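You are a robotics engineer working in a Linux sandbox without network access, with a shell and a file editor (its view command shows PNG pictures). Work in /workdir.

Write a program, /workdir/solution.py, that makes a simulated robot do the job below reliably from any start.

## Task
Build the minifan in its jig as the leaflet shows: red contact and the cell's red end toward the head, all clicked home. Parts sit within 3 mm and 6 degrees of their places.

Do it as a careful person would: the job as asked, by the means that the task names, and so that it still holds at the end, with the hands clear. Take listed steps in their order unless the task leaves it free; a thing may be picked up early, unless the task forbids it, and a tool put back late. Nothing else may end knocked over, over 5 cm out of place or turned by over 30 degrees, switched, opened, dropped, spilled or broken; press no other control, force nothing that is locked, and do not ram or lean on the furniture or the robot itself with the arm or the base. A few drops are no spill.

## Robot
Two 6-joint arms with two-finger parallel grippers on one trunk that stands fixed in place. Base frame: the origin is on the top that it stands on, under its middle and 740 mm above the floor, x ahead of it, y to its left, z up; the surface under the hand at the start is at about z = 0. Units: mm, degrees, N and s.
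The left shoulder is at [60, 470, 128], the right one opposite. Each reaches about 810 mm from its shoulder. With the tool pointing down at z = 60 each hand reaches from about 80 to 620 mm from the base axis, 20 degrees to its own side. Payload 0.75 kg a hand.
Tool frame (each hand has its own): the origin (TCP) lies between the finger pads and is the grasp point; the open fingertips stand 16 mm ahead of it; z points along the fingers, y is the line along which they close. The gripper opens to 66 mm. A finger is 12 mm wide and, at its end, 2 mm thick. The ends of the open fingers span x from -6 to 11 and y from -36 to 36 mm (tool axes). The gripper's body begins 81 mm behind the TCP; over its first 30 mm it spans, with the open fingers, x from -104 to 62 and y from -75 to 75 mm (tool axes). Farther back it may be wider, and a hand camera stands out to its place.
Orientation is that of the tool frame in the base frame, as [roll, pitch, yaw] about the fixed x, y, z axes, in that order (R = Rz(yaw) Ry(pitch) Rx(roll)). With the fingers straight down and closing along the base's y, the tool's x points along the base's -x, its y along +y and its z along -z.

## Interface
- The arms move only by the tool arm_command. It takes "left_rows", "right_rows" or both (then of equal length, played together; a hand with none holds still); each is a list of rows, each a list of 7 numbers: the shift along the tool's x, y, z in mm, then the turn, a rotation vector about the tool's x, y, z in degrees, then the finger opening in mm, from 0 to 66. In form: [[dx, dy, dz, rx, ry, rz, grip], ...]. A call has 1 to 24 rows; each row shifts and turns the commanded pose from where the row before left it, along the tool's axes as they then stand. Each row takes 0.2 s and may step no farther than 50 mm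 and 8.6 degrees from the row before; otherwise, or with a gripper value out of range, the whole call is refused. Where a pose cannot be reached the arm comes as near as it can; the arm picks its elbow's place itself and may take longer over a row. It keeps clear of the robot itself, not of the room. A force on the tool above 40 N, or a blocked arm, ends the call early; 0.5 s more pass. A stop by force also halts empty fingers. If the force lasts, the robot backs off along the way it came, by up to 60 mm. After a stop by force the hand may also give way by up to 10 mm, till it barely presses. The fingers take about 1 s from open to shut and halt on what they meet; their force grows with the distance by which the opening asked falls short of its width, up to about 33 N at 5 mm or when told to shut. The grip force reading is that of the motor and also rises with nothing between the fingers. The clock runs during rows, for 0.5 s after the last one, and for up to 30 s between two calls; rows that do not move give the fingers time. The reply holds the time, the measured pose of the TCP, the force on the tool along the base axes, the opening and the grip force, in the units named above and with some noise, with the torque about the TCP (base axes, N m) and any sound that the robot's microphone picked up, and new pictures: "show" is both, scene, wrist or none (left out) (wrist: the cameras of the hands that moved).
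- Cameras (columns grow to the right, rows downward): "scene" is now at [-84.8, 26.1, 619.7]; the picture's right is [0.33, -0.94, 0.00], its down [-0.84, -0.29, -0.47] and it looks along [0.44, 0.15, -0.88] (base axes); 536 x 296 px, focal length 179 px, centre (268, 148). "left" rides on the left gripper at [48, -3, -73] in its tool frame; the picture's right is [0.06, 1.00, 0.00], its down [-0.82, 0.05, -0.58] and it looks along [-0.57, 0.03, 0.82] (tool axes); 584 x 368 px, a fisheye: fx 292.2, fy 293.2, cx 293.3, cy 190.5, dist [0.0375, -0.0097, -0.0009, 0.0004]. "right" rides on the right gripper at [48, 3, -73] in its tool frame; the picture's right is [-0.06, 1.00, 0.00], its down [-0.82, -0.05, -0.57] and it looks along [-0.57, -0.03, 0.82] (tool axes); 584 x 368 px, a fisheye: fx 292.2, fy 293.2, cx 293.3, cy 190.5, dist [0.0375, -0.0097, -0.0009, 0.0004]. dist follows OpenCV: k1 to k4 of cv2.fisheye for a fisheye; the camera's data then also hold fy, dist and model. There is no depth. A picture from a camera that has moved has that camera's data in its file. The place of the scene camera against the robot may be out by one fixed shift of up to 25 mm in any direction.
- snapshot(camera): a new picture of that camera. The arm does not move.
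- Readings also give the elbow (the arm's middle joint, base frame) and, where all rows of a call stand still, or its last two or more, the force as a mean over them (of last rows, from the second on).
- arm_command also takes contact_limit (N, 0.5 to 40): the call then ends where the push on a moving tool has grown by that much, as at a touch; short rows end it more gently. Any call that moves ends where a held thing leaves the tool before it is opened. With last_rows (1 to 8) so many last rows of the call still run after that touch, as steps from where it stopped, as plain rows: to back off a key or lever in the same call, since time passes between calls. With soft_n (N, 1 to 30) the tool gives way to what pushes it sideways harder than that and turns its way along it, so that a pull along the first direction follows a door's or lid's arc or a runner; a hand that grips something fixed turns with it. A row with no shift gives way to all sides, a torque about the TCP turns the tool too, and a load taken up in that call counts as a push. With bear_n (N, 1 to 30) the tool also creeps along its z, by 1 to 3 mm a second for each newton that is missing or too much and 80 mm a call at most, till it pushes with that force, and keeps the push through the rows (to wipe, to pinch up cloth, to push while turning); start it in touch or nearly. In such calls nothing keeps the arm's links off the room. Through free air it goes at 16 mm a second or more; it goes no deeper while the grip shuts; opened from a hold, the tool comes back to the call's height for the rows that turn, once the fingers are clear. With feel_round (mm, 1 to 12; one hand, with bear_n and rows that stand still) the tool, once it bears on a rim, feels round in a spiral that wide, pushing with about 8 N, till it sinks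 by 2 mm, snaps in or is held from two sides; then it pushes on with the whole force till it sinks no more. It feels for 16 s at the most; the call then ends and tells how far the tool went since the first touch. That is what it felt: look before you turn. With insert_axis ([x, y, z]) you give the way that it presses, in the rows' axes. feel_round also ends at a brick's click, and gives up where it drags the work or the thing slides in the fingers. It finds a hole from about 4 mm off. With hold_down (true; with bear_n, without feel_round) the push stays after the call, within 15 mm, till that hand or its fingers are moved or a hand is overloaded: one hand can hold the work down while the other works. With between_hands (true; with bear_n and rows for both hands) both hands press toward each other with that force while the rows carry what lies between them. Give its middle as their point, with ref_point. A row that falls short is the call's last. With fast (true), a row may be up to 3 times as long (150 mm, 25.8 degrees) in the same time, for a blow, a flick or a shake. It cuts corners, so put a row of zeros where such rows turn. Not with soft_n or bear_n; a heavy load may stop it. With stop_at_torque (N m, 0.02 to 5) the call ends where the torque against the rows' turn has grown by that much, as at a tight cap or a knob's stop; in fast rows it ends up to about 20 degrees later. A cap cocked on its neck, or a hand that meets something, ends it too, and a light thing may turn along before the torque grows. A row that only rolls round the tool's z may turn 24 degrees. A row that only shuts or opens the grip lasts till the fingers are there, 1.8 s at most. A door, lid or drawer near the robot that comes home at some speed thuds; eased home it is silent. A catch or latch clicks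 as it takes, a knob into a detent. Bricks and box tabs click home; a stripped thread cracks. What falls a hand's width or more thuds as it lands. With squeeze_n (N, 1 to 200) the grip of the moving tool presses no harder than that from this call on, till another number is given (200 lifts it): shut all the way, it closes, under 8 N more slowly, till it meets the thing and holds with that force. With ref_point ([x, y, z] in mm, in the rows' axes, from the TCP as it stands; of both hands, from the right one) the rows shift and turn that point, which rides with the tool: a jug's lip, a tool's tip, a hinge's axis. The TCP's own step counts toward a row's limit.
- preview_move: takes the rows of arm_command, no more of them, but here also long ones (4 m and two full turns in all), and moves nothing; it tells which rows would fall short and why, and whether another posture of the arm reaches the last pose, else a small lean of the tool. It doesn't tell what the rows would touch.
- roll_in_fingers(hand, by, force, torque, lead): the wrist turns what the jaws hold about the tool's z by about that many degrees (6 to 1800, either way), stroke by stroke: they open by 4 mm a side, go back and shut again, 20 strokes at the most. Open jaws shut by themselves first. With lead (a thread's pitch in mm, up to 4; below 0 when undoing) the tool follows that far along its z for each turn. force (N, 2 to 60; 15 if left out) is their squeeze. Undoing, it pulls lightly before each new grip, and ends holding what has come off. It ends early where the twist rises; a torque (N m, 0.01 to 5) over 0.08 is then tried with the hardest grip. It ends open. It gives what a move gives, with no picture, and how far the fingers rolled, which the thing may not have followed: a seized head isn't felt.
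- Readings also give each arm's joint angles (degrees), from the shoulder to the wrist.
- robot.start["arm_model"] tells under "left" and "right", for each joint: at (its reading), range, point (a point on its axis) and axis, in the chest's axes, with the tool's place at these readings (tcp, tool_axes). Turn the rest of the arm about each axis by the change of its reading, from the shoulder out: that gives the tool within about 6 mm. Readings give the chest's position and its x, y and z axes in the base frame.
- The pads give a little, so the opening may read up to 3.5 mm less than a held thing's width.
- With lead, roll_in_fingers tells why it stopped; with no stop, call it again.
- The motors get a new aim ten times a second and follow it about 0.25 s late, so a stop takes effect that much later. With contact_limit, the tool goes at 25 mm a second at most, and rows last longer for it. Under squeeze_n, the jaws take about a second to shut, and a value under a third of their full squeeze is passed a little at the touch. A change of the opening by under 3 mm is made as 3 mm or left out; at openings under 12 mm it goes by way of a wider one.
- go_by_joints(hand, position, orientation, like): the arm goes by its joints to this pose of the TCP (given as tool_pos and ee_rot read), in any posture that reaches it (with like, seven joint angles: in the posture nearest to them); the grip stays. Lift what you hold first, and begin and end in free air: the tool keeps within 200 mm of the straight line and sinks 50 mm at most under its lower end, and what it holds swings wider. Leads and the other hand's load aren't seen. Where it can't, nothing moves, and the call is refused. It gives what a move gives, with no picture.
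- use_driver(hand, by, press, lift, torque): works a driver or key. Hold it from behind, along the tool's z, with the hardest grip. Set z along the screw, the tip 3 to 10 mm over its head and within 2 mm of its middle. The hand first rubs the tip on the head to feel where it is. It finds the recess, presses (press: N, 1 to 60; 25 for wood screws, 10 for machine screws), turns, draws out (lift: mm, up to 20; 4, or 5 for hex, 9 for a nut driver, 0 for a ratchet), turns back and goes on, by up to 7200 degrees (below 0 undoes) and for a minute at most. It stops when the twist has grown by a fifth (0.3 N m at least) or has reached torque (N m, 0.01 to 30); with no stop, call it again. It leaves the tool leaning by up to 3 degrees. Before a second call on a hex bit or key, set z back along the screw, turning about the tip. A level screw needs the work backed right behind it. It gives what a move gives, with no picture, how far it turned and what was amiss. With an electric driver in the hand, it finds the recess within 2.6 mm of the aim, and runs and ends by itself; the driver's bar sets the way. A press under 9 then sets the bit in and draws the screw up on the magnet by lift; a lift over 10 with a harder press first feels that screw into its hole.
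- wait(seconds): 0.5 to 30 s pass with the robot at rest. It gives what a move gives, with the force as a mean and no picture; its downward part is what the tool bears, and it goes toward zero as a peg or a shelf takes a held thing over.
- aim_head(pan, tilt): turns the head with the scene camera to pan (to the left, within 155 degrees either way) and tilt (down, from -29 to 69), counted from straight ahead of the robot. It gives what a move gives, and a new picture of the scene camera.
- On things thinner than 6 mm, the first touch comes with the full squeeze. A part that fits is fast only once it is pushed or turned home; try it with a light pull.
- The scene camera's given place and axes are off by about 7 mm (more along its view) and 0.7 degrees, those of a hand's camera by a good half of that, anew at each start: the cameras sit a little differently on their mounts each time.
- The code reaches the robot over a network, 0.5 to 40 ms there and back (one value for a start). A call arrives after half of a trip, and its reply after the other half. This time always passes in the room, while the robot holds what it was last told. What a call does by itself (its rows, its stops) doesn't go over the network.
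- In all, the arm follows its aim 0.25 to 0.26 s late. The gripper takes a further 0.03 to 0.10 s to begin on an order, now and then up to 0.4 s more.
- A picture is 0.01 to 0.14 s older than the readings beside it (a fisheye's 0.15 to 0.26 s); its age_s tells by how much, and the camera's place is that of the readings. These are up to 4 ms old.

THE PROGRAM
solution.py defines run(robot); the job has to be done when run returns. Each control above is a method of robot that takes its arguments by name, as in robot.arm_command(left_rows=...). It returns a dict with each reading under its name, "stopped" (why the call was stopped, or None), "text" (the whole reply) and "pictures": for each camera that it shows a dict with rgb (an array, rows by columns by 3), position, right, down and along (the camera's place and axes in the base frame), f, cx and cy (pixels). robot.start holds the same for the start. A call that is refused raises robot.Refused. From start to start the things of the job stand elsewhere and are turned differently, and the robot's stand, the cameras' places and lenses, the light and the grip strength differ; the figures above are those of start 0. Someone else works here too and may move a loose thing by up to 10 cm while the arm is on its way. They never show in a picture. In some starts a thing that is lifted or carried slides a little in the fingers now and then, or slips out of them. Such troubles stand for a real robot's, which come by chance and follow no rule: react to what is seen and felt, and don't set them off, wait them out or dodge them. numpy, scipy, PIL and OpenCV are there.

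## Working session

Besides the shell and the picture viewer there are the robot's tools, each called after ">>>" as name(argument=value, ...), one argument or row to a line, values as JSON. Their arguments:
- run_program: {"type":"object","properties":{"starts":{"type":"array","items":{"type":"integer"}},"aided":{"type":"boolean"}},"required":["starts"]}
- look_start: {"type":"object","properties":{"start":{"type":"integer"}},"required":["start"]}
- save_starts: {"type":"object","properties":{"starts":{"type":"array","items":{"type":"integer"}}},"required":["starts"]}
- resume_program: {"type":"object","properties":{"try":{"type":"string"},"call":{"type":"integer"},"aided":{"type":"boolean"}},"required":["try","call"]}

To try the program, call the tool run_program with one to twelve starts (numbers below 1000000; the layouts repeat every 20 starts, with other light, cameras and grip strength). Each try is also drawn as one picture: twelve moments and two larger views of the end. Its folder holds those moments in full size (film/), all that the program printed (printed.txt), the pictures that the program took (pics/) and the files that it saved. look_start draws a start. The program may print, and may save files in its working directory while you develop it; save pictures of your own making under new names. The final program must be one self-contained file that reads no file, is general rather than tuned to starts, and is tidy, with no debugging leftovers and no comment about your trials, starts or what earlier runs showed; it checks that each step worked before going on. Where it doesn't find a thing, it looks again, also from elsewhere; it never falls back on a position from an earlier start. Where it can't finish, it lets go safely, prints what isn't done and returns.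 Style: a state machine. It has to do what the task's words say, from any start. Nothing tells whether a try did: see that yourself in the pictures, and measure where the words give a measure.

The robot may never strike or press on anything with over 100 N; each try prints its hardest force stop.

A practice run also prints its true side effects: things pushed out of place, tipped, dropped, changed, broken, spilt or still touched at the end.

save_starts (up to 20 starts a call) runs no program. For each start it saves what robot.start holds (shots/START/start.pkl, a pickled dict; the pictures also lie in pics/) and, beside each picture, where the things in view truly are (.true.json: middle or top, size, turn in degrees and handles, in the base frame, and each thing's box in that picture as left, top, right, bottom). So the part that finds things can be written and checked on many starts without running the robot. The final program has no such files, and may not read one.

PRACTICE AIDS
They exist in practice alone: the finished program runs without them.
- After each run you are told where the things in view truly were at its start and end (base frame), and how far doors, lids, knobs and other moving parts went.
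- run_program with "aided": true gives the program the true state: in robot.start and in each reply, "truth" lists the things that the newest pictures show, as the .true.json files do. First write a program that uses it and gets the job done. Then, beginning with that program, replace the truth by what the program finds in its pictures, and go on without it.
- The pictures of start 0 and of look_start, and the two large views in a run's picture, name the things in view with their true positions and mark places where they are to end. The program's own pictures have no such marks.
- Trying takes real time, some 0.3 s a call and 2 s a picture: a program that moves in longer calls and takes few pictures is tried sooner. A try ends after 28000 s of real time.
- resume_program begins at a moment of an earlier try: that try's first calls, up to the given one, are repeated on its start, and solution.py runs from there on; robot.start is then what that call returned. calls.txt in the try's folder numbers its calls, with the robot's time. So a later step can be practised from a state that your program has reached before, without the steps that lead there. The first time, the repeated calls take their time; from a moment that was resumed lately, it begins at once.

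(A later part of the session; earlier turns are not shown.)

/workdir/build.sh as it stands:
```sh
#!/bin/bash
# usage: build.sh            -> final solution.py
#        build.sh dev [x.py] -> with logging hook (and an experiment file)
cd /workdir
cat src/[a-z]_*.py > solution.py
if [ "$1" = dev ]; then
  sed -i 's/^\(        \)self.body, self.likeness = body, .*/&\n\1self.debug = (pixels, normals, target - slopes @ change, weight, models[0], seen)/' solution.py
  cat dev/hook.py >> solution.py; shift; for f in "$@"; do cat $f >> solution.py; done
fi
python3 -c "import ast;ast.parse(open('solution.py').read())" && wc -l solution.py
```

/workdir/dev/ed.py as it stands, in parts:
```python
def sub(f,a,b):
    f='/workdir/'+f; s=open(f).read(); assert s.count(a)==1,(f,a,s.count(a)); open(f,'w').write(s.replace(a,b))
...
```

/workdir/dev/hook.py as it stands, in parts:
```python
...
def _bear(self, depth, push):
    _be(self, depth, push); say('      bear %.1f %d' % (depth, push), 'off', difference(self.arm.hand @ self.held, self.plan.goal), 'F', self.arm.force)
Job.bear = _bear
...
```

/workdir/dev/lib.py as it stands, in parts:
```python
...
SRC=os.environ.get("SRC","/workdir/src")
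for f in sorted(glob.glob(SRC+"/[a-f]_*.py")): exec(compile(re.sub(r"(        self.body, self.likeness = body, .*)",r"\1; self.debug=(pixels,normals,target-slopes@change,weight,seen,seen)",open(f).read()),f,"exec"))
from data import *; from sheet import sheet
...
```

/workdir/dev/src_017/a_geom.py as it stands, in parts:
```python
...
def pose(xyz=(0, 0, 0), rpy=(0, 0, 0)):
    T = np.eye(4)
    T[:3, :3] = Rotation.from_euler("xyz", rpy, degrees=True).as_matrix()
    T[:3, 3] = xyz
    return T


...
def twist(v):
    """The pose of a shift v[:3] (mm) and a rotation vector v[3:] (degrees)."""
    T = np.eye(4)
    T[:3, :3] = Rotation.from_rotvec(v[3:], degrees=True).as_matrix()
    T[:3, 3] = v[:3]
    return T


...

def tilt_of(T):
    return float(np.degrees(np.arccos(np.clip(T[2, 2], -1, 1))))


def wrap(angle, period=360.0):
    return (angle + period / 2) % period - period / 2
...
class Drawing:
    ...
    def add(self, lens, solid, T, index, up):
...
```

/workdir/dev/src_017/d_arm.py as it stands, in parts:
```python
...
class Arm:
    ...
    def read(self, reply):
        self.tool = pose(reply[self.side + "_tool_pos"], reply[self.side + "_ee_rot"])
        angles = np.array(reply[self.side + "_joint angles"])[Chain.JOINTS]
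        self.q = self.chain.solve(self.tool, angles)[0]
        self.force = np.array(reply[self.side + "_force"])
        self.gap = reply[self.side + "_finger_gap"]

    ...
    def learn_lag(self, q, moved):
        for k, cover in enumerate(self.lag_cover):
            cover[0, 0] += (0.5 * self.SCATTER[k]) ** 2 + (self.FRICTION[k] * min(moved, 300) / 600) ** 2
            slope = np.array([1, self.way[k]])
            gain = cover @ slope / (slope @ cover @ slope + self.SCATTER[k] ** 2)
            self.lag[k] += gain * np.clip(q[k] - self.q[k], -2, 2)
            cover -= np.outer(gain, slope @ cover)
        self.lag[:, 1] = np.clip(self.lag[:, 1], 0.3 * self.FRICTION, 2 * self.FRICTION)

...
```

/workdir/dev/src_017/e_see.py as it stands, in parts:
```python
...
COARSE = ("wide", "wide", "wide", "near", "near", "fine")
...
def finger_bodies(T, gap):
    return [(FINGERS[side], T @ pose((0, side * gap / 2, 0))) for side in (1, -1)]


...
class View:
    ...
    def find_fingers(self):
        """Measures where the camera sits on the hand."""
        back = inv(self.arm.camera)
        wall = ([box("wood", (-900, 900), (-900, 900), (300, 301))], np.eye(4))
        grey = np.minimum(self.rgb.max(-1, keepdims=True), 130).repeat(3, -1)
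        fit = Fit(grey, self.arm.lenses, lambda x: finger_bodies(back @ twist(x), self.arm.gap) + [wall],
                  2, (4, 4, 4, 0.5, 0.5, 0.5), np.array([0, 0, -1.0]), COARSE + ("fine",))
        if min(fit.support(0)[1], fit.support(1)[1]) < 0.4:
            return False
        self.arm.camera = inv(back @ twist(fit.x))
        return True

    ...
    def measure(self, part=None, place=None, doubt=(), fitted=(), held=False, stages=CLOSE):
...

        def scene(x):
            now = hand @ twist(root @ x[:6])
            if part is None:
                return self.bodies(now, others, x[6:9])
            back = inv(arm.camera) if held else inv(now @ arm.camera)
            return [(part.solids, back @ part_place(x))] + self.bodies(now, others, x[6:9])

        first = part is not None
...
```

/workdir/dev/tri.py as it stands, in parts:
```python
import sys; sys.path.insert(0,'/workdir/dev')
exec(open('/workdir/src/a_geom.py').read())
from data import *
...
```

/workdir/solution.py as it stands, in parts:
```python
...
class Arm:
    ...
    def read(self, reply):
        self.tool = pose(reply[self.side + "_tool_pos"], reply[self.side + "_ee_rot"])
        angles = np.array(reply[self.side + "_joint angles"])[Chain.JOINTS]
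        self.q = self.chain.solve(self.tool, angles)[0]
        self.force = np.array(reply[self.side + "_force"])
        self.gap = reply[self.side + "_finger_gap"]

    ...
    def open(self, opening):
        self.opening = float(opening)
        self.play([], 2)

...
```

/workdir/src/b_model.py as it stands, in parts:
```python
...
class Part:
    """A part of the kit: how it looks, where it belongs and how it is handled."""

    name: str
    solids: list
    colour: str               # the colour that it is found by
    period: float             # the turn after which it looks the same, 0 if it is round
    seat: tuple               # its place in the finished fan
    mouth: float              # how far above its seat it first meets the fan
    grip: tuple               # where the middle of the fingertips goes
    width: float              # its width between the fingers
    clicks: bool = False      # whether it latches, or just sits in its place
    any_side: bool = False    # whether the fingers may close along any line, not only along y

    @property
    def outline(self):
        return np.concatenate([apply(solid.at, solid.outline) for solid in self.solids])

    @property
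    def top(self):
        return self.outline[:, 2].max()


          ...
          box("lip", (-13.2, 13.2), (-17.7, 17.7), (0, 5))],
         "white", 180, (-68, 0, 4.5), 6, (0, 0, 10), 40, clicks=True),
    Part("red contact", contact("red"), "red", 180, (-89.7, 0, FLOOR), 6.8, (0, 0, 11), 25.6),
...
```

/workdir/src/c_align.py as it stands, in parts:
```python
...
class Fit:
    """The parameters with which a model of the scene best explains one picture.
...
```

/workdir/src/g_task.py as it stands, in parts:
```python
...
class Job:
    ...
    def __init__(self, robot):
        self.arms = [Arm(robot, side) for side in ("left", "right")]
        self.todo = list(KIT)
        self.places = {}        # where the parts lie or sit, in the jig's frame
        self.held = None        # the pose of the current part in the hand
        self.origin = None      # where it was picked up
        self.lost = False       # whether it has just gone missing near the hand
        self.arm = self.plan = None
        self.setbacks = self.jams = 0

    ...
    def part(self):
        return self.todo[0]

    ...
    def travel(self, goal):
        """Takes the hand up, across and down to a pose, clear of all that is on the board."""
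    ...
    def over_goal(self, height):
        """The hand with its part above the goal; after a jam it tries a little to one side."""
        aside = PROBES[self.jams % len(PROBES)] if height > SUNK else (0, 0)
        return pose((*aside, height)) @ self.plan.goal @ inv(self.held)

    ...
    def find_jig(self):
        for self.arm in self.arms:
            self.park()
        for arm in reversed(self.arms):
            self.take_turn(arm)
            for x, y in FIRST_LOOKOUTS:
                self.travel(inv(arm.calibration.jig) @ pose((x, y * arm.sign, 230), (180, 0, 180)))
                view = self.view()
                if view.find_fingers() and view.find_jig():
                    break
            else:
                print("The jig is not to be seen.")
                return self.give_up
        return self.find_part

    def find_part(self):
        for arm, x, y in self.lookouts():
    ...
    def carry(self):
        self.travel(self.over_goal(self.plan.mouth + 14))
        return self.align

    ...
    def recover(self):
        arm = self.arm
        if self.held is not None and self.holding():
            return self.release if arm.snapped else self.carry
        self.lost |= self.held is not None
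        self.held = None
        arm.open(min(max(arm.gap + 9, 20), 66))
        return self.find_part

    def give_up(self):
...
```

```bash
cd /workdir/dev && python3 - <<'EOF'
from ed import *
B='src/b_model.py'; G='src/g_task.py'
sub(B,'''    any_side: bool = False    # whether the fingers may close along any line, not only along y
''','''    any_side: bool = False    # whether the fingers may close along any line, not only along y
    berth: float = 0          # how far it keeps toward the handle while it sinks past the grille
''')
sub(B,'''"white", 180, (-68, 0, 4.5), 6, (0, 0, 10), 40, clicks=True),''','''"white", 180, (-68, 0, 4.5), 6, (0, 0, 10), 40, clicks=True, berth=2),''')
sub(G,'''        self.travel(self.over_goal(self.plan.mouth + 14))
''','''        self.travel(pose((-self.part.berth, 0, 0)) @ self.over_goal(self.plan.mouth + 14))
''')
sub(G,'''        self.arm = self.plan = None
''','''        self.jig_found = False
        self.arm = self.plan = None
''')
sub(G,'''                return self.give_up
        return self.find_part
''','''                return self.give_up
        self.jig_found = True
        return self.find_part
''')
sub(G,'''        arm.open(min(max(arm.gap + 9, 20), 66))
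        return self.find_part
''','''        arm.open(min(max(arm.gap + 9, 20), 66))
        return self.find_part if self.jig_found else self.find_jig
''')
s=open('/workdir/src/a_geom.py').read()
open('/workdir/src/a_geom.py','w').write('''"""Builds the minifan in its jig, part by part in the leaflet's order.

The hands' cameras do the measuring: a drawn model of the jig, the parts and the fingers is fitted
to each picture, which tells both where a part is and where the hand truly is. The state machine
that does the job is the class Job at the end. Units are mm, degrees and N.
"""

'''+s)
EOF
cd .. && ./build.sh && python3 - <<'EOF'
import ast,re,collections
s=open('/workdir/solution.py').read(); t=ast.parse(s)
words=collections.Counter(re.findall(r'\w+',s))
defs=set()
for n in ast.walk(t):
    if isinstance(n,(ast.FunctionDef,ast.ClassDef)): defs.add(n.name)
    if isinstance(n,ast.Name) and isinstance(n.ctx,ast.Store): defs.add(n.id)
    if isinstance(n,ast.Attribute) and isinstance(n.ctx,ast.Store): defs.add(n.attr)
    if isinstance(n,ast.alias): defs.add(n.asname or n.name)
    if isinstance(n,ast.arg): defs.add(n.arg)
print('used once:',[d for d in defs if words[d]==1])
stores={n.attr for n in ast.walk(t) if isinstance(n,ast.Attribute) and isinstance(n.ctx,ast.Store)}
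loads={n.attr for n in ast.walk(t) if isinstance(n,ast.Attribute) and isinstance(n.ctx,ast.Load)}
print('stored never read:',stores-loads)
for f in ast.walk(t):
    if isinstance(f,ast.FunctionDef):
        st={n.id for n in ast.walk(f) if isinstance(n,ast.Name) and isinstance(n.ctx,ast.Store)}|{a.arg for a in f.args.args}
        ld={n.id for n in ast.walk(f) if isinstance(n,ast.Name) and isinstance(n.ctx,ast.Load)}
        if st-ld-{'_','self'}: print(f.name,st-ld)
print('long',[(i+1,len(l)) for i,l in enumerate(s.split('\n')) if len(l)>104])
print([p for p in re.findall(r'^    "([a-z ]+)": \(\(',s,re.M) if s.count('"%s"'%p)<2])
EOF
grep -n "\.drawing\|\.shrink" solution.py
```

```text
1513 solution.py
used once: ['tilt_of']
stored never read: {'shrink', 'drawing', 'force'}
long [(760, 105), (885, 105)]
[]
165:        self.shrink = shrink
549:        drawing = self.drawing = Drawing(lens, bodies, self.up)
```

```bash
cd /workdir/dev && python3 - <<'EOF'
from ed import *
sub('src/a_geom.py','''def tilt_of(T):
    return float(np.degrees(np.arccos(np.clip(T[2, 2], -1, 1))))


''','')
sub('src/a_geom.py','''        self.shrink = shrink
''','')
sub('src/c_align.py','drawing = self.drawing = Drawing','drawing = Drawing')
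sub('src/d_arm.py','''        self.force = np.array(reply[self.side + "_force"])
''','')
sub('dev/hook.py',"'F', self.arm.force)","'F', np.array(STATE['reply'][self.arm.side + '_force']))")
sub('dev/lib.py','weight,seen,seen)"','weight,seen,seen); self.drawing=drawing"')
sub('src/d_arm.py','''            cover[0, 0] += (0.5 * self.SCATTER[k]) ** 2 + (self.FRICTION[k] * min(moved, 300) / 600) ** 2
''','''            drift = self.FRICTION[k] * min(moved, 300) / 600
            cover[0, 0] += (0.5 * self.SCATTER[k]) ** 2 + drift ** 2
''')
sub('src/e_see.py','''        fit = Fit(grey, self.arm.lenses, lambda x: finger_bodies(back @ twist(x), self.arm.gap) + [wall],
                  2, (4, 4, 4, 0.5, 0.5, 0.5), np.array([0, 0, -1.0]), COARSE + ("fine",))
''','''
        def scene(x):
            return finger_bodies(back @ twist(x), self.arm.gap) + [wall]

        fit = Fit(grey, self.arm.lenses, scene, 2, (4, 4, 4, 0.5, 0.5, 0.5), np.array([0, 0, -1.0]),
                  COARSE + ("fine",))
''')
EOF
grep -n "tilt_of" hook.py; cd .. && ./build.sh dev
```

```text
1602 solution.py
```

>>> run_program(
  starts=[144,146,162,164,120,121,123,125,127,128,129,130],
  aided=true,
)

```text
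start 144: the program ran to its end; ended at 567 s after 504 calls; force stops 0; side effects: none; picture: runs/021_start144/film.png
truly, at the start (base frame, mm): small motor middle [360.0, 145.0, 34.0], turned -90.0 degrees; circuit board middle [275.0, 145.0, 29.0], turned -90.0 degrees; red contact plate middle [330.0, -100.0, 30.0], turned -90.0 degrees; black contact plate middle [330.0, -180.0, 30.0], turned -90.0 degrees; battery cell middle [445.0, -280.0, 30.0], turned -90.0 degrees; strap eye middle [310.0, -270.0, 28.0], turned -90.0 degrees; motor clamp middle [350.0, 225.0, 29.0], turned -90.0 degrees; fan rotor middle [463.0, 178.0, 29.0], turned -90.0 degrees; fan grille middle [453.0, 315.0, 40.0], turned -90.0 degrees; grille centre cap middle [335.0, 310.0, 27.0], turned -90.0 degrees; push button middle [270.0, 225.0, 27.0], turned -90.0 degrees; switch cover middle [470.0, -95.0, 31.0], turned -90.0 degrees; battery lid middle [447.0, -187.0, 31.0], turned -90.0 degrees; minifan shell middle [384.0, 25.0, 29.0], turned -90.0 degrees; minifan jig board middle [375.0, 25.0, 14.0], turned -90.0 degrees; minifan leaflet middle [640.0, 25.0, 133.0], turned -90.0 degrees
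truly, at the end (base frame, mm): circuit board middle [379.0, 24.0, 34.0], turned -89.0 degrees; red contact plate middle [357.0, 24.0, 32.0], turned -91.0 degrees; black contact plate middle [287.0, 25.0, 32.0], turned -90.0 degrees; battery cell middle [322.0, 25.0, 33.0], turned -90.0 degrees; strap eye middle [267.0, 25.0, 30.0], turned -90.0 degrees; motor clamp middle [447.0, 25.0, 31.0], turned -90.0 degrees; fan rotor middle [447.0, 22.0, 48.0], turned -90.0 degrees; fan grille middle [447.0, 25.0, 50.0], turned -90.0 degrees; grille centre cap middle [447.0, 25.0, 65.0], turned -89.0 degrees; push button middle [379.0, 24.0, 43.0], turned -89.0 degrees; switch cover middle [379.0, 25.0, 35.0], turned -90.0 degrees; battery lid middle [316.0, 25.0, 35.0], turned -90.0 degrees; folded yellow t-shirt middle [315.0, -522.0, 31.0], turned -89.0 degrees; folded yellow t-shirt middle [325.0, -518.0, 10.0], turned -91.0 degrees
Setback: the button is not between the fingers.
The minifan is built.

start 146: the program ran to its end; ended at 629 s after 535 calls; force stops 0; side effects: none; picture: runs/021_start146/film.png
truly, at the start (base frame, mm): small motor middle [360.0, 145.0, 34.0], turned -90.0 degrees; circuit board middle [275.0, 145.0, 29.0], turned -90.0 degrees; red contact plate middle [330.0, -100.0, 30.0], turned -90.0 degrees; black contact plate middle [330.0, -180.0, 30.0], turned -90.0 degrees; battery cell middle [445.0, -280.0, 30.0], turned -90.0 degrees; strap eye middle [310.0, -270.0, 28.0], turned -90.0 degrees; motor clamp middle [350.0, 225.0, 29.0], turned -90.0 degrees; fan rotor middle [463.0, 178.0, 29.0], turned -90.0 degrees; fan grille middle [453.0, 315.0, 40.0], turned -90.0 degrees; grille centre cap middle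 [335.0, 310.0, 27.0], turned -90.0 degrees; push button middle [270.0, 225.0, 27.0], turned -90.0 degrees; switch cover middle [470.0, -95.0, 31.0], turned -90.0 degrees; battery lid middle [447.0, -187.0, 31.0], turned -90.0 degrees; minifan shell middle [384.0, 25.0, 29.0], turned -90.0 degrees; minifan jig board middle [375.0, 25.0, 14.0], turned -90.0 degrees; minifan leaflet middle [640.0, 25.0, 133.0], turned -90.0 degrees
truly, at the end (base frame, mm): red contact plate middle [357.0, 25.0, 32.0], turned -90.0 degrees; black contact plate middle [287.0, 25.0, 32.0], turned -90.0 degrees; battery cell middle [322.0, 25.0, 32.0], turned -90.0 degrees; strap eye middle [267.0, 25.0, 30.0], turned -90.0 degrees; motor clamp middle [447.0, 25.0, 31.0], turned -78.0 degrees; fan rotor middle [447.0, 23.0, 48.0], turned -91.0 degrees; fan grille middle [447.0, 25.0, 50.0], turned -90.0 degrees; grille centre cap middle [447.0, 25.0, 65.0], turned -91.0 degrees; push button middle [379.0, 24.0, 43.0], turned -89.0 degrees; switch cover middle [379.0, 25.0, 35.0], turned -90.0 degrees; battery lid middle [316.0, 25.0, 35.0], turned -90.0 degrees; folded yellow t-shirt middle [315.0, -522.0, 31.0], turned -89.0 degrees; folded yellow t-shirt middle [325.0, -518.0, 10.0], turned -91.0 degrees
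Setback: the motor clamp is not between the fingers.
Setback: the black contact is not where it was.
Setback: the cell lies otherwise than it seemed.
The minifan is built.

start 162: the program ran to its end; ended at 633 s after 525 calls; force stops 0; side effects: none; picture: runs/021_start162/film.png
truly, at the start (base frame, mm): small motor middle [360.0, 145.0, 34.0], turned -90.0 degrees; circuit board middle [275.0, 145.0, 29.0], turned -90.0 degrees; red contact plate middle [330.0, -100.0, 30.0], turned -90.0 degrees; black contact plate middle [330.0, -180.0, 30.0], turned -90.0 degrees; battery cell middle [445.0, -280.0, 30.0], turned -90.0 degrees; strap eye middle [310.0, -270.0, 28.0], turned -90.0 degrees; motor clamp middle [350.0, 225.0, 29.0], turned -90.0 degrees; fan rotor middle [463.0, 178.0, 29.0], turned -90.0 degrees; fan grille middle [453.0, 315.0, 40.0], turned -90.0 degrees; grille centre cap middle [335.0, 310.0, 27.0], turned -90.0 degrees; push button middle [270.0, 225.0, 27.0], turned -90.0 degrees; switch cover middle [470.0, -95.0, 31.0], turned -90.0 degrees; battery lid middle [447.0, -187.0, 31.0], turned -90.0 degrees; minifan shell middle [384.0, 25.0, 29.0], turned -90.0 degrees; minifan jig board middle [375.0, 25.0, 14.0], turned -90.0 degrees; minifan leaflet middle [640.0, 25.0, 133.0], turned -90.0 degrees
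truly, at the end (base frame, mm): red contact plate middle [358.0, 26.0, 32.0], turned -90.0 degrees; black contact plate middle [287.0, 25.0, 32.0], turned -90.0 degrees; battery cell middle [323.0, 25.0, 32.0], turned -90.0 degrees; strap eye middle [267.0, 26.0, 30.0], turned -91.0 degrees; motor clamp middle [447.0, 25.0, 31.0], turned -90.0 degrees; fan rotor middle [448.0, 23.0, 48.0], turned -91.0 degrees; fan grille middle [447.0, 25.0, 50.0], turned -90.0 degrees; grille centre cap middle [447.0, 25.0, 65.0], turned -90.0 degrees; push button middle [379.0, 26.0, 43.0], turned -90.0 degrees; switch cover middle [379.0, 25.0, 35.0], turned -90.0 degrees; battery lid middle [316.0, 25.0, 35.0], turned -90.0 degrees; folded yellow t-shirt middle [315.0, -522.0, 31.0], turned -89.0 degrees; folded yellow t-shirt middle [325.0, -518.0, 10.0], turned -91.0 degrees
Setback: the grille is not between the fingers.
Setback: the black contact is not where it was.
Setback: the strap eye does not go in.
The minifan is built.

start 164: the program ran to its end; ended at 596 s after 521 calls; force stops 0; side effects: none; picture: runs/021_start164/film.png
truly, at the start (base frame, mm): small motor middle [360.0, 145.0, 34.0], turned -90.0 degrees; circuit board middle [275.0, 145.0, 29.0], turned -90.0 degrees; red contact plate middle [330.0, -100.0, 30.0], turned -90.0 degrees; black contact plate middle [330.0, -180.0, 30.0], turned -90.0 degrees; battery cell middle [445.0, -280.0, 30.0], turned -90.0 degrees; strap eye middle [310.0, -270.0, 28.0], turned -90.0 degrees; motor clamp middle [350.0, 225.0, 29.0], turned -90.0 degrees; fan rotor middle [463.0, 178.0, 29.0], turned -90.0 degrees; fan grille middle [453.0, 315.0, 40.0], turned -90.0 degrees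; grille centre cap middle [335.0, 310.0, 27.0], turned -90.0 degrees; push button middle [270.0, 225.0, 27.0], turned -90.0 degrees; switch cover middle [470.0, -95.0, 31.0], turned -90.0 degrees; battery lid middle [447.0, -187.0, 31.0], turned -90.0 degrees; minifan shell middle [384.0, 25.0, 29.0], turned -90.0 degrees; minifan jig board middle [375.0, 25.0, 14.0], turned -90.0 degrees; minifan leaflet middle [640.0, 25.0, 133.0], turned -90.0 degrees
truly, at the end (base frame, mm): red contact plate middle [358.0, 25.0, 32.0], turned -90.0 degrees; black contact plate middle [288.0, 25.0, 32.0], turned -91.0 degrees; battery cell middle [324.0, 25.0, 32.0], turned -90.0 degrees; strap eye middle [268.0, 25.0, 30.0], turned -90.0 degrees; motor clamp middle [447.0, 25.0, 31.0], turned -90.0 degrees; fan rotor middle [448.0, 23.0, 48.0], turned -90.0 degrees; fan grille middle [447.0, 25.0, 50.0], turned -89.0 degrees; grille centre cap middle [447.0, 25.0, 65.0], turned -89.0 degrees; push button middle [379.0, 25.0, 43.0], turned -89.0 degrees; switch cover middle [379.0, 25.0, 35.0], turned -90.0 degrees; battery lid middle [317.0, 25.0, 35.0], turned -90.0 degrees; folded yellow t-shirt middle [315.0, -522.0, 31.0], turned -89.0 degrees; folded yellow t-shirt middle [325.0, -518.0, 10.0], turned -91.0 degrees
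Setback: the black contact does not go in.
The minifan is built.

start 120: the program ran to its end; ended at 644 s after 564 calls; force stops 0; side effects: none; picture: runs/021_start120/film.png
truly, at the start (base frame, mm): small motor middle [360.0, 195.0, 34.0], turned -90.0 degrees; circuit board middle [275.0, 195.0, 29.0], turned -90.0 degrees; red contact plate middle [330.0, -50.0, 30.0], turned -90.0 degrees; black contact plate middle [330.0, -130.0, 30.0], turned -90.0 degrees; battery cell middle [445.0, -230.0, 30.0], turned -90.0 degrees; strap eye middle [310.0, -220.0, 28.0], turned -90.0 degrees; motor clamp middle [350.0, 275.0, 29.0], turned -90.0 degrees; fan rotor middle [463.0, 228.0, 29.0], turned -90.0 degrees; fan grille middle [453.0, 365.0, 40.0], turned -90.0 degrees; grille centre cap middle [335.0, 360.0, 27.0], turned -90.0 degrees; push button middle [270.0, 275.0, 27.0], turned -90.0 degrees; switch cover middle [470.0, -45.0, 31.0], turned -90.0 degrees; battery lid middle [447.0, -137.0, 31.0], turned -90.0 degrees; minifan shell middle [384.0, 75.0, 29.0], turned -90.0 degrees; minifan jig board middle [375.0, 75.0, 14.0], turned -90.0 degrees; minifan leaflet middle [646.0, 78.0, 133.0], turned -90.0 degrees
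truly, at the end (base frame, mm): circuit board middle [378.0, 75.0, 34.0], turned -90.0 degrees; red contact plate middle [357.0, 75.0, 32.0], turned -90.0 degrees; black contact plate middle [286.0, 75.0, 32.0], turned -90.0 degrees; strap eye middle [266.0, 75.0, 30.0], turned -90.0 degrees; motor clamp middle [446.0, 75.0, 31.0], turned -91.0 degrees; fan rotor middle [447.0, 73.0, 48.0], turned -90.0 degrees; fan grille middle [446.0, 75.0, 50.0], turned -90.0 degrees; grille centre cap middle [446.0, 75.0, 65.0], turned -89.0 degrees; push button middle [378.0, 75.0, 43.0], turned -90.0 degrees; switch cover middle [378.0, 75.0, 35.0], turned -90.0 degrees; battery lid middle [315.0, 75.0, 36.0], turned -92.0 degrees; folded yellow t-shirt middle [315.0, -472.0, 31.0], turned -89.0 degrees; folded yellow t-shirt middle [325.0, -468.0, 10.0], turned -91.0 degrees; minifan shell middle [383.0, 75.0, 29.0], turned -90.0 degrees; minifan jig board middle [375.0, 75.0, 14.0], turned -90.0 degrees; yellow t-shirt middle [610.0, -466.0, 28.0], its own corners (two of the hem, then the upper outer ends) [[547.0, -448.0, 2.0], [576.0, -535.0, 2.0], [606.0, -562.0, 1.0], [566.0, -384.0, 1.0]], the middle of its top edge [710.0, -487.0, 2.0], 20% lying open
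Setback: the grille lies otherwise than it seemed.
Setback: the circuit board seems to be out of reach.
Setback: the circuit board seems to be out of reach.
The minifan is built.

start 121: the program ran to its end; ended at 729 s after 616 calls; force stops 0; side effects: none; picture: runs/021_start121/film.png
truly, at the start (base frame, mm): small motor middle [360.0, 195.0, 34.0], turned -90.0 degrees; circuit board middle [275.0, 195.0, 29.0], turned -90.0 degrees; red contact plate middle [330.0, -50.0, 30.0], turned -90.0 degrees; black contact plate middle [330.0, -130.0, 30.0], turned -90.0 degrees; battery cell middle [445.0, -230.0, 30.0], turned -90.0 degrees; strap eye middle [310.0, -220.0, 28.0], turned -90.0 degrees; motor clamp middle [350.0, 275.0, 29.0], turned -90.0 degrees; fan rotor middle [463.0, 228.0, 29.0], turned -90.0 degrees; fan grille middle [453.0, 365.0, 40.0], turned -90.0 degrees; grille centre cap middle [335.0, 360.0, 27.0], turned -90.0 degrees; push button middle [270.0, 275.0, 27.0], turned -90.0 degrees; switch cover middle [470.0, -45.0, 31.0], turned -90.0 degrees; battery lid middle [447.0, -137.0, 31.0], turned -90.0 degrees; minifan shell middle [384.0, 75.0, 29.0], turned -90.0 degrees; minifan jig board middle [375.0, 75.0, 14.0], turned -90.0 degrees; minifan leaflet middle [640.0, 57.0, 133.0], turned -90.0 degrees
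truly, at the end (base frame, mm): red contact plate middle [358.0, 75.0, 32.0], turned -90.0 degrees; black contact plate middle [288.0, 75.0, 32.0], turned -90.0 degrees; battery cell middle [324.0, 76.0, 32.0], turned -90.0 degrees; strap eye middle [267.0, 75.0, 30.0], turned -90.0 degrees; motor clamp middle [447.0, 75.0, 31.0], turned -91.0 degrees; fan rotor middle [448.0, 73.0, 48.0], turned -91.0 degrees; fan grille middle [447.0, 75.0, 50.0], turned -90.0 degrees; grille centre cap middle [447.0, 75.0, 65.0], turned -90.0 degrees; push button middle [379.0, 76.0, 43.0], turned -93.0 degrees; switch cover middle [379.0, 75.0, 35.0], turned -90.0 degrees; battery lid middle [316.0, 75.0, 35.0], turned -90.0 degrees; folded yellow t-shirt middle [315.0, -472.0, 31.0], turned -89.0 degrees; folded yellow t-shirt middle [325.0, -468.0, 10.0], turned -91.0 degrees; minifan shell middle [384.0, 75.0, 29.0], turned -90.0 degrees; minifan jig board middle [375.0, 75.0, 14.0], turned -90.0 degrees; yellow t-shirt middle [610.0, -466.0, 28.0], its own corners (two of the hem, then the upper outer ends) [[547.0, -448.0, 2.0], [576.0, -535.0, 2.0], [606.0, -562.0, 1.0], [566.0, -383.0, 1.0]], the middle of its top edge [710.0, -487.0, 2.0], 20% lying open
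Setback: the switch cover is not between the fingers.
Setback: the strap eye lies otherwise than it seemed.
Setback: the battery lid does not go in.
The minifan is built.

start 123: the program ran to its end; ended at 614 s after 526 calls; force stops 0; side effects: none; picture: runs/021_start123/film.png
truly, at the start (base frame, mm): small motor middle [360.0, 195.0, 34.0], turned -90.0 degrees; circuit board middle [275.0, 195.0, 29.0], turned -90.0 degrees; red contact plate middle [330.0, -50.0, 30.0], turned -90.0 degrees; black contact plate middle [330.0, -130.0, 30.0], turned -90.0 degrees; battery cell middle [445.0, -230.0, 30.0], turned -90.0 degrees; strap eye middle [310.0, -220.0, 28.0], turned -90.0 degrees; motor clamp middle [350.0, 275.0, 29.0], turned -90.0 degrees; fan rotor middle [463.0, 228.0, 29.0], turned -90.0 degrees; fan grille middle [453.0, 365.0, 40.0], turned -90.0 degrees; grille centre cap middle [335.0, 360.0, 27.0], turned -90.0 degrees; push button middle [270.0, 275.0, 27.0], turned -90.0 degrees; switch cover middle [470.0, -45.0, 31.0], turned -90.0 degrees; battery lid middle [447.0, -137.0, 31.0], turned -90.0 degrees; minifan shell middle [384.0, 75.0, 29.0], turned -90.0 degrees; minifan jig board middle [375.0, 75.0, 14.0], turned -90.0 degrees; minifan leaflet middle [640.0, 75.0, 133.0], turned -90.0 degrees
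truly, at the end (base frame, mm): red contact plate middle [357.0, 75.0, 32.0], turned -89.0 degrees; black contact plate middle [287.0, 75.0, 32.0], turned -90.0 degrees; strap eye middle [266.0, 75.0, 30.0], turned -90.0 degrees; motor clamp middle [446.0, 75.0, 31.0], turned -90.0 degrees; fan rotor middle [447.0, 73.0, 48.0], turned -90.0 degrees; fan grille middle [446.0, 75.0, 50.0], turned -89.0 degrees; grille centre cap middle [446.0, 75.0, 65.0], turned -89.0 degrees; push button middle [378.0, 75.0, 43.0], turned -90.0 degrees; switch cover middle [378.0, 75.0, 35.0], turned -90.0 degrees; battery lid middle [315.0, 75.0, 35.0], turned -90.0 degrees; folded yellow t-shirt middle [315.0, -472.0, 31.0], turned -89.0 degrees; folded yellow t-shirt middle [325.0, -468.0, 10.0], turned -91.0 degrees; minifan shell middle [383.0, 75.0, 29.0], turned -90.0 degrees; minifan jig board middle [375.0, 75.0, 14.0], turned -90.0 degrees; yellow t-shirt middle [610.0, -466.0, 28.0], its own corners (two of the hem, then the upper outer ends) [[547.0, -448.0, 2.0], [576.0, -535.0, 2.0], [606.0, -562.0, 1.0], [566.0, -383.0, 1.0]], the middle of its top edge [710.0, -487.0, 2.0], 20% lying open
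Setback: the circuit board does not go in.
The minifan is built.

start 125: the program ran to its end; ended at 599 s after 521 calls; force stops 0; side effects: none; picture: runs/021_start125/film.png
truly, at the start (base frame, mm): small motor middle [360.0, 195.0, 34.0], turned -90.0 degrees; circuit board middle [275.0, 195.0, 29.0], turned -90.0 degrees; red contact plate middle [330.0, -50.0, 30.0], turned -90.0 degrees; black contact plate middle [330.0, -130.0, 30.0], turned -90.0 degrees; battery cell middle [445.0, -230.0, 30.0], turned -90.0 degrees; strap eye middle [310.0, -220.0, 28.0], turned -90.0 degrees; motor clamp middle [350.0, 275.0, 29.0], turned -90.0 degrees; fan rotor middle [463.0, 228.0, 29.0], turned -90.0 degrees; fan grille middle [453.0, 365.0, 40.0], turned -90.0 degrees; grille centre cap middle [335.0, 360.0, 27.0], turned -90.0 degrees; push button middle [270.0, 275.0, 27.0], turned -90.0 degrees; switch cover middle [470.0, -45.0, 31.0], turned -90.0 degrees; battery lid middle [447.0, -137.0, 31.0], turned -90.0 degrees; minifan shell middle [384.0, 75.0, 29.0], turned -90.0 degrees; minifan jig board middle [375.0, 75.0, 14.0], turned -90.0 degrees; minifan leaflet middle [640.0, 75.0, 133.0], turned -90.0 degrees
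truly, at the end (base frame, mm): circuit board middle [378.0, 75.0, 34.0], turned -90.0 degrees; red contact plate middle [357.0, 75.0, 32.0], turned -91.0 degrees; black contact plate middle [287.0, 75.0, 32.0], turned -90.0 degrees; strap eye middle [266.0, 76.0, 30.0], turned -90.0 degrees; motor clamp middle [447.0, 75.0, 31.0], turned -89.0 degrees; fan rotor middle [447.0, 73.0, 48.0], turned -90.0 degrees; fan grille middle [447.0, 75.0, 50.0], turned -90.0 degrees; grille centre cap middle [447.0, 75.0, 65.0], turned -90.0 degrees; push button middle [378.0, 75.0, 43.0], turned -90.0 degrees; switch cover middle [379.0, 75.0, 35.0], turned -90.0 degrees; battery lid middle [316.0, 75.0, 35.0], turned -90.0 degrees; folded yellow t-shirt middle [315.0, -472.0, 31.0], turned -89.0 degrees; folded yellow t-shirt middle [325.0, -468.0, 10.0], turned -91.0 degrees; minifan shell middle [384.0, 75.0, 29.0], turned -90.0 degrees; minifan jig board middle [375.0, 75.0, 14.0], turned -90.0 degrees; yellow t-shirt middle [610.0, -466.0, 28.0], its own corners (two of the hem, then the upper outer ends) [[547.0, -448.0, 2.0], [576.0, -535.0, 2.0], [606.0, -562.0, 1.0], [566.0, -383.0, 1.0]], the middle of its top edge [710.0, -487.0, 2.0], 20% lying open
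The minifan is built.

start 127: the program ran to its end; ended at 729 s after 636 calls; force stops 0; side effects: none; picture: runs/021_start127/film.png
truly, at the start (base frame, mm): small motor middle [360.0, 195.0, 34.0], turned -90.0 degrees; circuit board middle [275.0, 195.0, 29.0], turned -90.0 degrees; red contact plate middle [330.0, -50.0, 30.0], turned -90.0 degrees; black contact plate middle [330.0, -130.0, 30.0], turned -90.0 degrees; battery cell middle [445.0, -230.0, 30.0], turned -90.0 degrees; strap eye middle [310.0, -220.0, 28.0], turned -90.0 degrees; motor clamp middle [350.0, 275.0, 29.0], turned -90.0 degrees; fan rotor middle [463.0, 228.0, 29.0], turned -90.0 degrees; fan grille middle [453.0, 365.0, 40.0], turned -90.0 degrees; grille centre cap middle [335.0, 360.0, 27.0], turned -90.0 degrees; push button middle [270.0, 275.0, 27.0], turned -90.0 degrees; switch cover middle [470.0, -45.0, 31.0], turned -90.0 degrees; battery lid middle [447.0, -137.0, 31.0], turned -90.0 degrees; minifan shell middle [384.0, 75.0, 29.0], turned -90.0 degrees; minifan jig board middle [375.0, 75.0, 14.0], turned -90.0 degrees; minifan leaflet middle [640.0, 75.0, 133.0], turned -90.0 degrees
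truly, at the end (base frame, mm): red contact plate middle [357.0, 75.0, 32.0], turned -90.0 degrees; black contact plate middle [288.0, 75.0, 32.0], turned -90.0 degrees; battery cell middle [322.0, 75.0, 33.0], turned -90.0 degrees; strap eye middle [267.0, 75.0, 30.0], turned -90.0 degrees; motor clamp middle [447.0, 75.0, 31.0], turned -107.0 degrees; fan rotor middle [447.0, 73.0, 48.0], turned -90.0 degrees; fan grille middle [447.0, 75.0, 50.0], turned -90.0 degrees; grille centre cap middle [447.0, 75.0, 65.0], turned -90.0 degrees; push button middle [379.0, 75.0, 43.0], turned -90.0 degrees; switch cover middle [379.0, 75.0, 35.0], turned -90.0 degrees; battery lid middle [316.0, 75.0, 35.0], turned -90.0 degrees; folded yellow t-shirt middle [315.0, -472.0, 31.0], turned -89.0 degrees; folded yellow t-shirt middle [325.0, -468.0, 10.0], turned -91.0 degrees; minifan shell middle [384.0, 75.0, 29.0], turned -90.0 degrees; minifan jig board middle [375.0, 75.0, 14.0], turned -90.0 degrees; yellow t-shirt middle [610.0, -466.0, 28.0], its own corners (two of the hem, then the upper outer ends) [[547.0, -448.0, 2.0], [576.0, -535.0, 2.0], [606.0, -562.0, 1.0], [566.0, -383.0, 1.0]], the middle of its top edge [710.0, -487.0, 2.0], 20% lying open
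Setback: the button is not between the fingers.
Setback: the red contact does not go in.
The minifan is built.

start 128: the program ran to its end; ended at 603 s after 535 calls; force stops 0; side effects: none; picture: runs/021_start128/film.png
truly, at the start (base frame, mm): small motor middle [360.0, 195.0, 34.0], turned -90.0 degrees; circuit board middle [275.0, 195.0, 29.0], turned -90.0 degrees; red contact plate middle [330.0, -50.0, 30.0], turned -90.0 degrees; black contact plate middle [330.0, -130.0, 30.0], turned -90.0 degrees; battery cell middle [445.0, -230.0, 30.0], turned -90.0 degrees; strap eye middle [310.0, -220.0, 28.0], turned -90.0 degrees; motor clamp middle [350.0, 275.0, 29.0], turned -90.0 degrees; fan rotor middle [463.0, 228.0, 29.0], turned -90.0 degrees; fan grille middle [453.0, 365.0, 40.0], turned -90.0 degrees; grille centre cap middle [335.0, 360.0, 27.0], turned -90.0 degrees; push button middle [270.0, 275.0, 27.0], turned -90.0 degrees; switch cover middle [470.0, -45.0, 31.0], turned -90.0 degrees; battery lid middle [447.0, -137.0, 31.0], turned -90.0 degrees; minifan shell middle [384.0, 75.0, 29.0], turned -90.0 degrees; minifan jig board middle [375.0, 75.0, 14.0], turned -90.0 degrees; minifan leaflet middle [640.0, 75.0, 133.0], turned -90.0 degrees
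truly, at the end (base frame, mm): circuit board middle [379.0, 75.0, 34.0], turned -90.0 degrees; red contact plate middle [358.0, 76.0, 32.0], turned -90.0 degrees; black contact plate middle [288.0, 75.0, 32.0], turned -89.0 degrees; strap eye middle [267.0, 76.0, 30.0], turned -90.0 degrees; motor clamp middle [447.0, 76.0, 31.0], turned -90.0 degrees; fan rotor middle [448.0, 73.0, 48.0], turned -90.0 degrees; fan grille middle [447.0, 76.0, 50.0], turned -90.0 degrees; grille centre cap middle [447.0, 76.0, 65.0], turned -90.0 degrees; push button middle [379.0, 75.0, 43.0], turned -90.0 degrees; switch cover middle [379.0, 76.0, 35.0], turned -90.0 degrees; battery lid middle [317.0, 76.0, 35.0], turned -90.0 degrees; folded yellow t-shirt middle [315.0, -472.0, 31.0], turned -89.0 degrees; folded yellow t-shirt middle [325.0, -468.0, 10.0], turned -91.0 degrees; minifan shell middle [384.0, 76.0, 29.0], turned -90.0 degrees; minifan jig board middle [375.0, 75.0, 14.0], turned -90.0 degrees; yellow t-shirt middle [610.0, -466.0, 28.0], its own corners (two of the hem, then the upper outer ends) [[547.0, -448.0, 2.0], [576.0, -535.0, 2.0], [606.0, -562.0, 1.0], [566.0, -383.0, 1.0]], the middle of its top edge [710.0, -487.0, 2.0], 20% lying open
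The minifan is built.

start 129: the program ran to its end; ended at 629 s after 529 calls; force stops 0; side effects: none; picture: runs/021_start129/film.png
truly, at the start (base frame, mm): small motor middle [360.0, 195.0, 34.0], turned -90.0 degrees; circuit board middle [275.0, 195.0, 29.0], turned -90.0 degrees; red contact plate middle [330.0, -50.0, 30.0], turned -90.0 degrees; black contact plate middle [330.0, -130.0, 30.0], turned -90.0 degrees; battery cell middle [445.0, -230.0, 30.0], turned -90.0 degrees; strap eye middle [310.0, -220.0, 28.0], turned -90.0 degrees; motor clamp middle [350.0, 275.0, 29.0], turned -90.0 degrees; fan rotor middle [463.0, 228.0, 29.0], turned -90.0 degrees; fan grille middle [453.0, 365.0, 40.0], turned -90.0 degrees; grille centre cap middle [335.0, 360.0, 27.0], turned -90.0 degrees; push button middle [270.0, 275.0, 27.0], turned -90.0 degrees; switch cover middle [470.0, -45.0, 31.0], turned -90.0 degrees; battery lid middle [447.0, -137.0, 31.0], turned -90.0 degrees; minifan shell middle [384.0, 75.0, 29.0], turned -90.0 degrees; minifan jig board middle [375.0, 75.0, 14.0], turned -90.0 degrees; minifan leaflet middle [640.0, 75.0, 133.0], turned -90.0 degrees
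truly, at the end (base frame, mm): red contact plate middle [357.0, 74.0, 32.0], turned -90.0 degrees; black contact plate middle [287.0, 74.0, 32.0], turned -90.0 degrees; battery cell middle [322.0, 74.0, 33.0], turned -90.0 degrees; strap eye middle [266.0, 74.0, 30.0], turned -90.0 degrees; motor clamp middle [447.0, 75.0, 31.0], turned -90.0 degrees; fan rotor middle [447.0, 73.0, 48.0], turned -90.0 degrees; fan grille middle [447.0, 75.0, 50.0], turned -90.0 degrees; grille centre cap middle [447.0, 75.0, 65.0], turned -90.0 degrees; push button middle [378.0, 74.0, 43.0], turned -89.0 degrees; switch cover middle [379.0, 75.0, 35.0], turned -90.0 degrees; battery lid middle [316.0, 75.0, 35.0], turned -90.0 degrees; folded yellow t-shirt middle [315.0, -472.0, 31.0], turned -89.0 degrees; folded yellow t-shirt middle [325.0, -468.0, 10.0], turned -91.0 degrees; minifan shell middle [384.0, 75.0, 29.0], turned -90.0 degrees; minifan jig board middle [375.0, 75.0, 14.0], turned -90.0 degrees; yellow t-shirt middle [610.0, -466.0, 28.0], its own corners (two of the hem, then the upper outer ends) [[547.0, -448.0, 2.0], [576.0, -535.0, 2.0], [606.0, -562.0, 1.0], [566.0, -384.0, 1.0]], the middle of its top edge [710.0, -487.0, 2.0], 20% lying open
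Setback: the battery lid does not go in.
The minifan is built.

start 130: the program ran to its end; ended at 612 s after 543 calls; force stops 0; side effects: none; picture: runs/021_start130/film.png
truly, at the start (base frame, mm): small motor middle [360.0, 195.0, 34.0], turned -90.0 degrees; circuit board middle [275.0, 195.0, 29.0], turned -90.0 degrees; red contact plate middle [330.0, -50.0, 30.0], turned -90.0 degrees; black contact plate middle [330.0, -130.0, 30.0], turned -90.0 degrees; battery cell middle [445.0, -230.0, 30.0], turned -90.0 degrees; strap eye middle [310.0, -220.0, 28.0], turned -90.0 degrees; motor clamp middle [350.0, 275.0, 29.0], turned -90.0 degrees; fan rotor middle [463.0, 228.0, 29.0], turned -90.0 degrees; fan grille middle [453.0, 365.0, 40.0], turned -90.0 degrees; grille centre cap middle [335.0, 360.0, 27.0], turned -90.0 degrees; push button middle [270.0, 275.0, 27.0], turned -90.0 degrees; switch cover middle [470.0, -45.0, 31.0], turned -90.0 degrees; battery lid middle [447.0, -137.0, 31.0], turned -90.0 degrees; minifan shell middle [384.0, 75.0, 29.0], turned -90.0 degrees; minifan jig board middle [375.0, 75.0, 14.0], turned -90.0 degrees; minifan leaflet middle [640.0, 75.0, 133.0], turned -90.0 degrees
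truly, at the end (base frame, mm): circuit board middle [379.0, 75.0, 34.0], turned -89.0 degrees; red contact plate middle [357.0, 75.0, 32.0], turned -90.0 degrees; black contact plate middle [287.0, 75.0, 32.0], turned -90.0 degrees; strap eye middle [267.0, 75.0, 30.0], turned -90.0 degrees; motor clamp middle [447.0, 75.0, 31.0], turned -90.0 degrees; fan rotor middle [447.0, 73.0, 48.0], turned -90.0 degrees; fan grille middle [447.0, 75.0, 50.0], turned -90.0 degrees; grille centre cap middle [447.0, 75.0, 65.0], turned -90.0 degrees; push button middle [379.0, 75.0, 43.0], turned -91.0 degrees; switch cover middle [379.0, 75.0, 35.0], turned -90.0 degrees; battery lid middle [316.0, 75.0, 35.0], turned -90.0 degrees; folded yellow t-shirt middle [315.0, -472.0, 31.0], turned -89.0 degrees; folded yellow t-shirt middle [325.0, -468.0, 10.0], turned -91.0 degrees; minifan shell middle [384.0, 75.0, 29.0], turned -90.0 degrees; minifan jig board middle [375.0, 75.0, 14.0], turned -90.0 degrees; yellow t-shirt middle [610.0, -466.0, 28.0], its own corners (two of the hem, then the upper outer ends) [[547.0, -448.0, 2.0], [576.0, -535.0, 2.0], [606.0, -562.0, 1.0], [566.0, -384.0, 1.0]], the middle of its top edge [710.0, -487.0, 2.0], 20% lying open
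Setback: the cell lies otherwise than it seemed.
The minifan is built.
```

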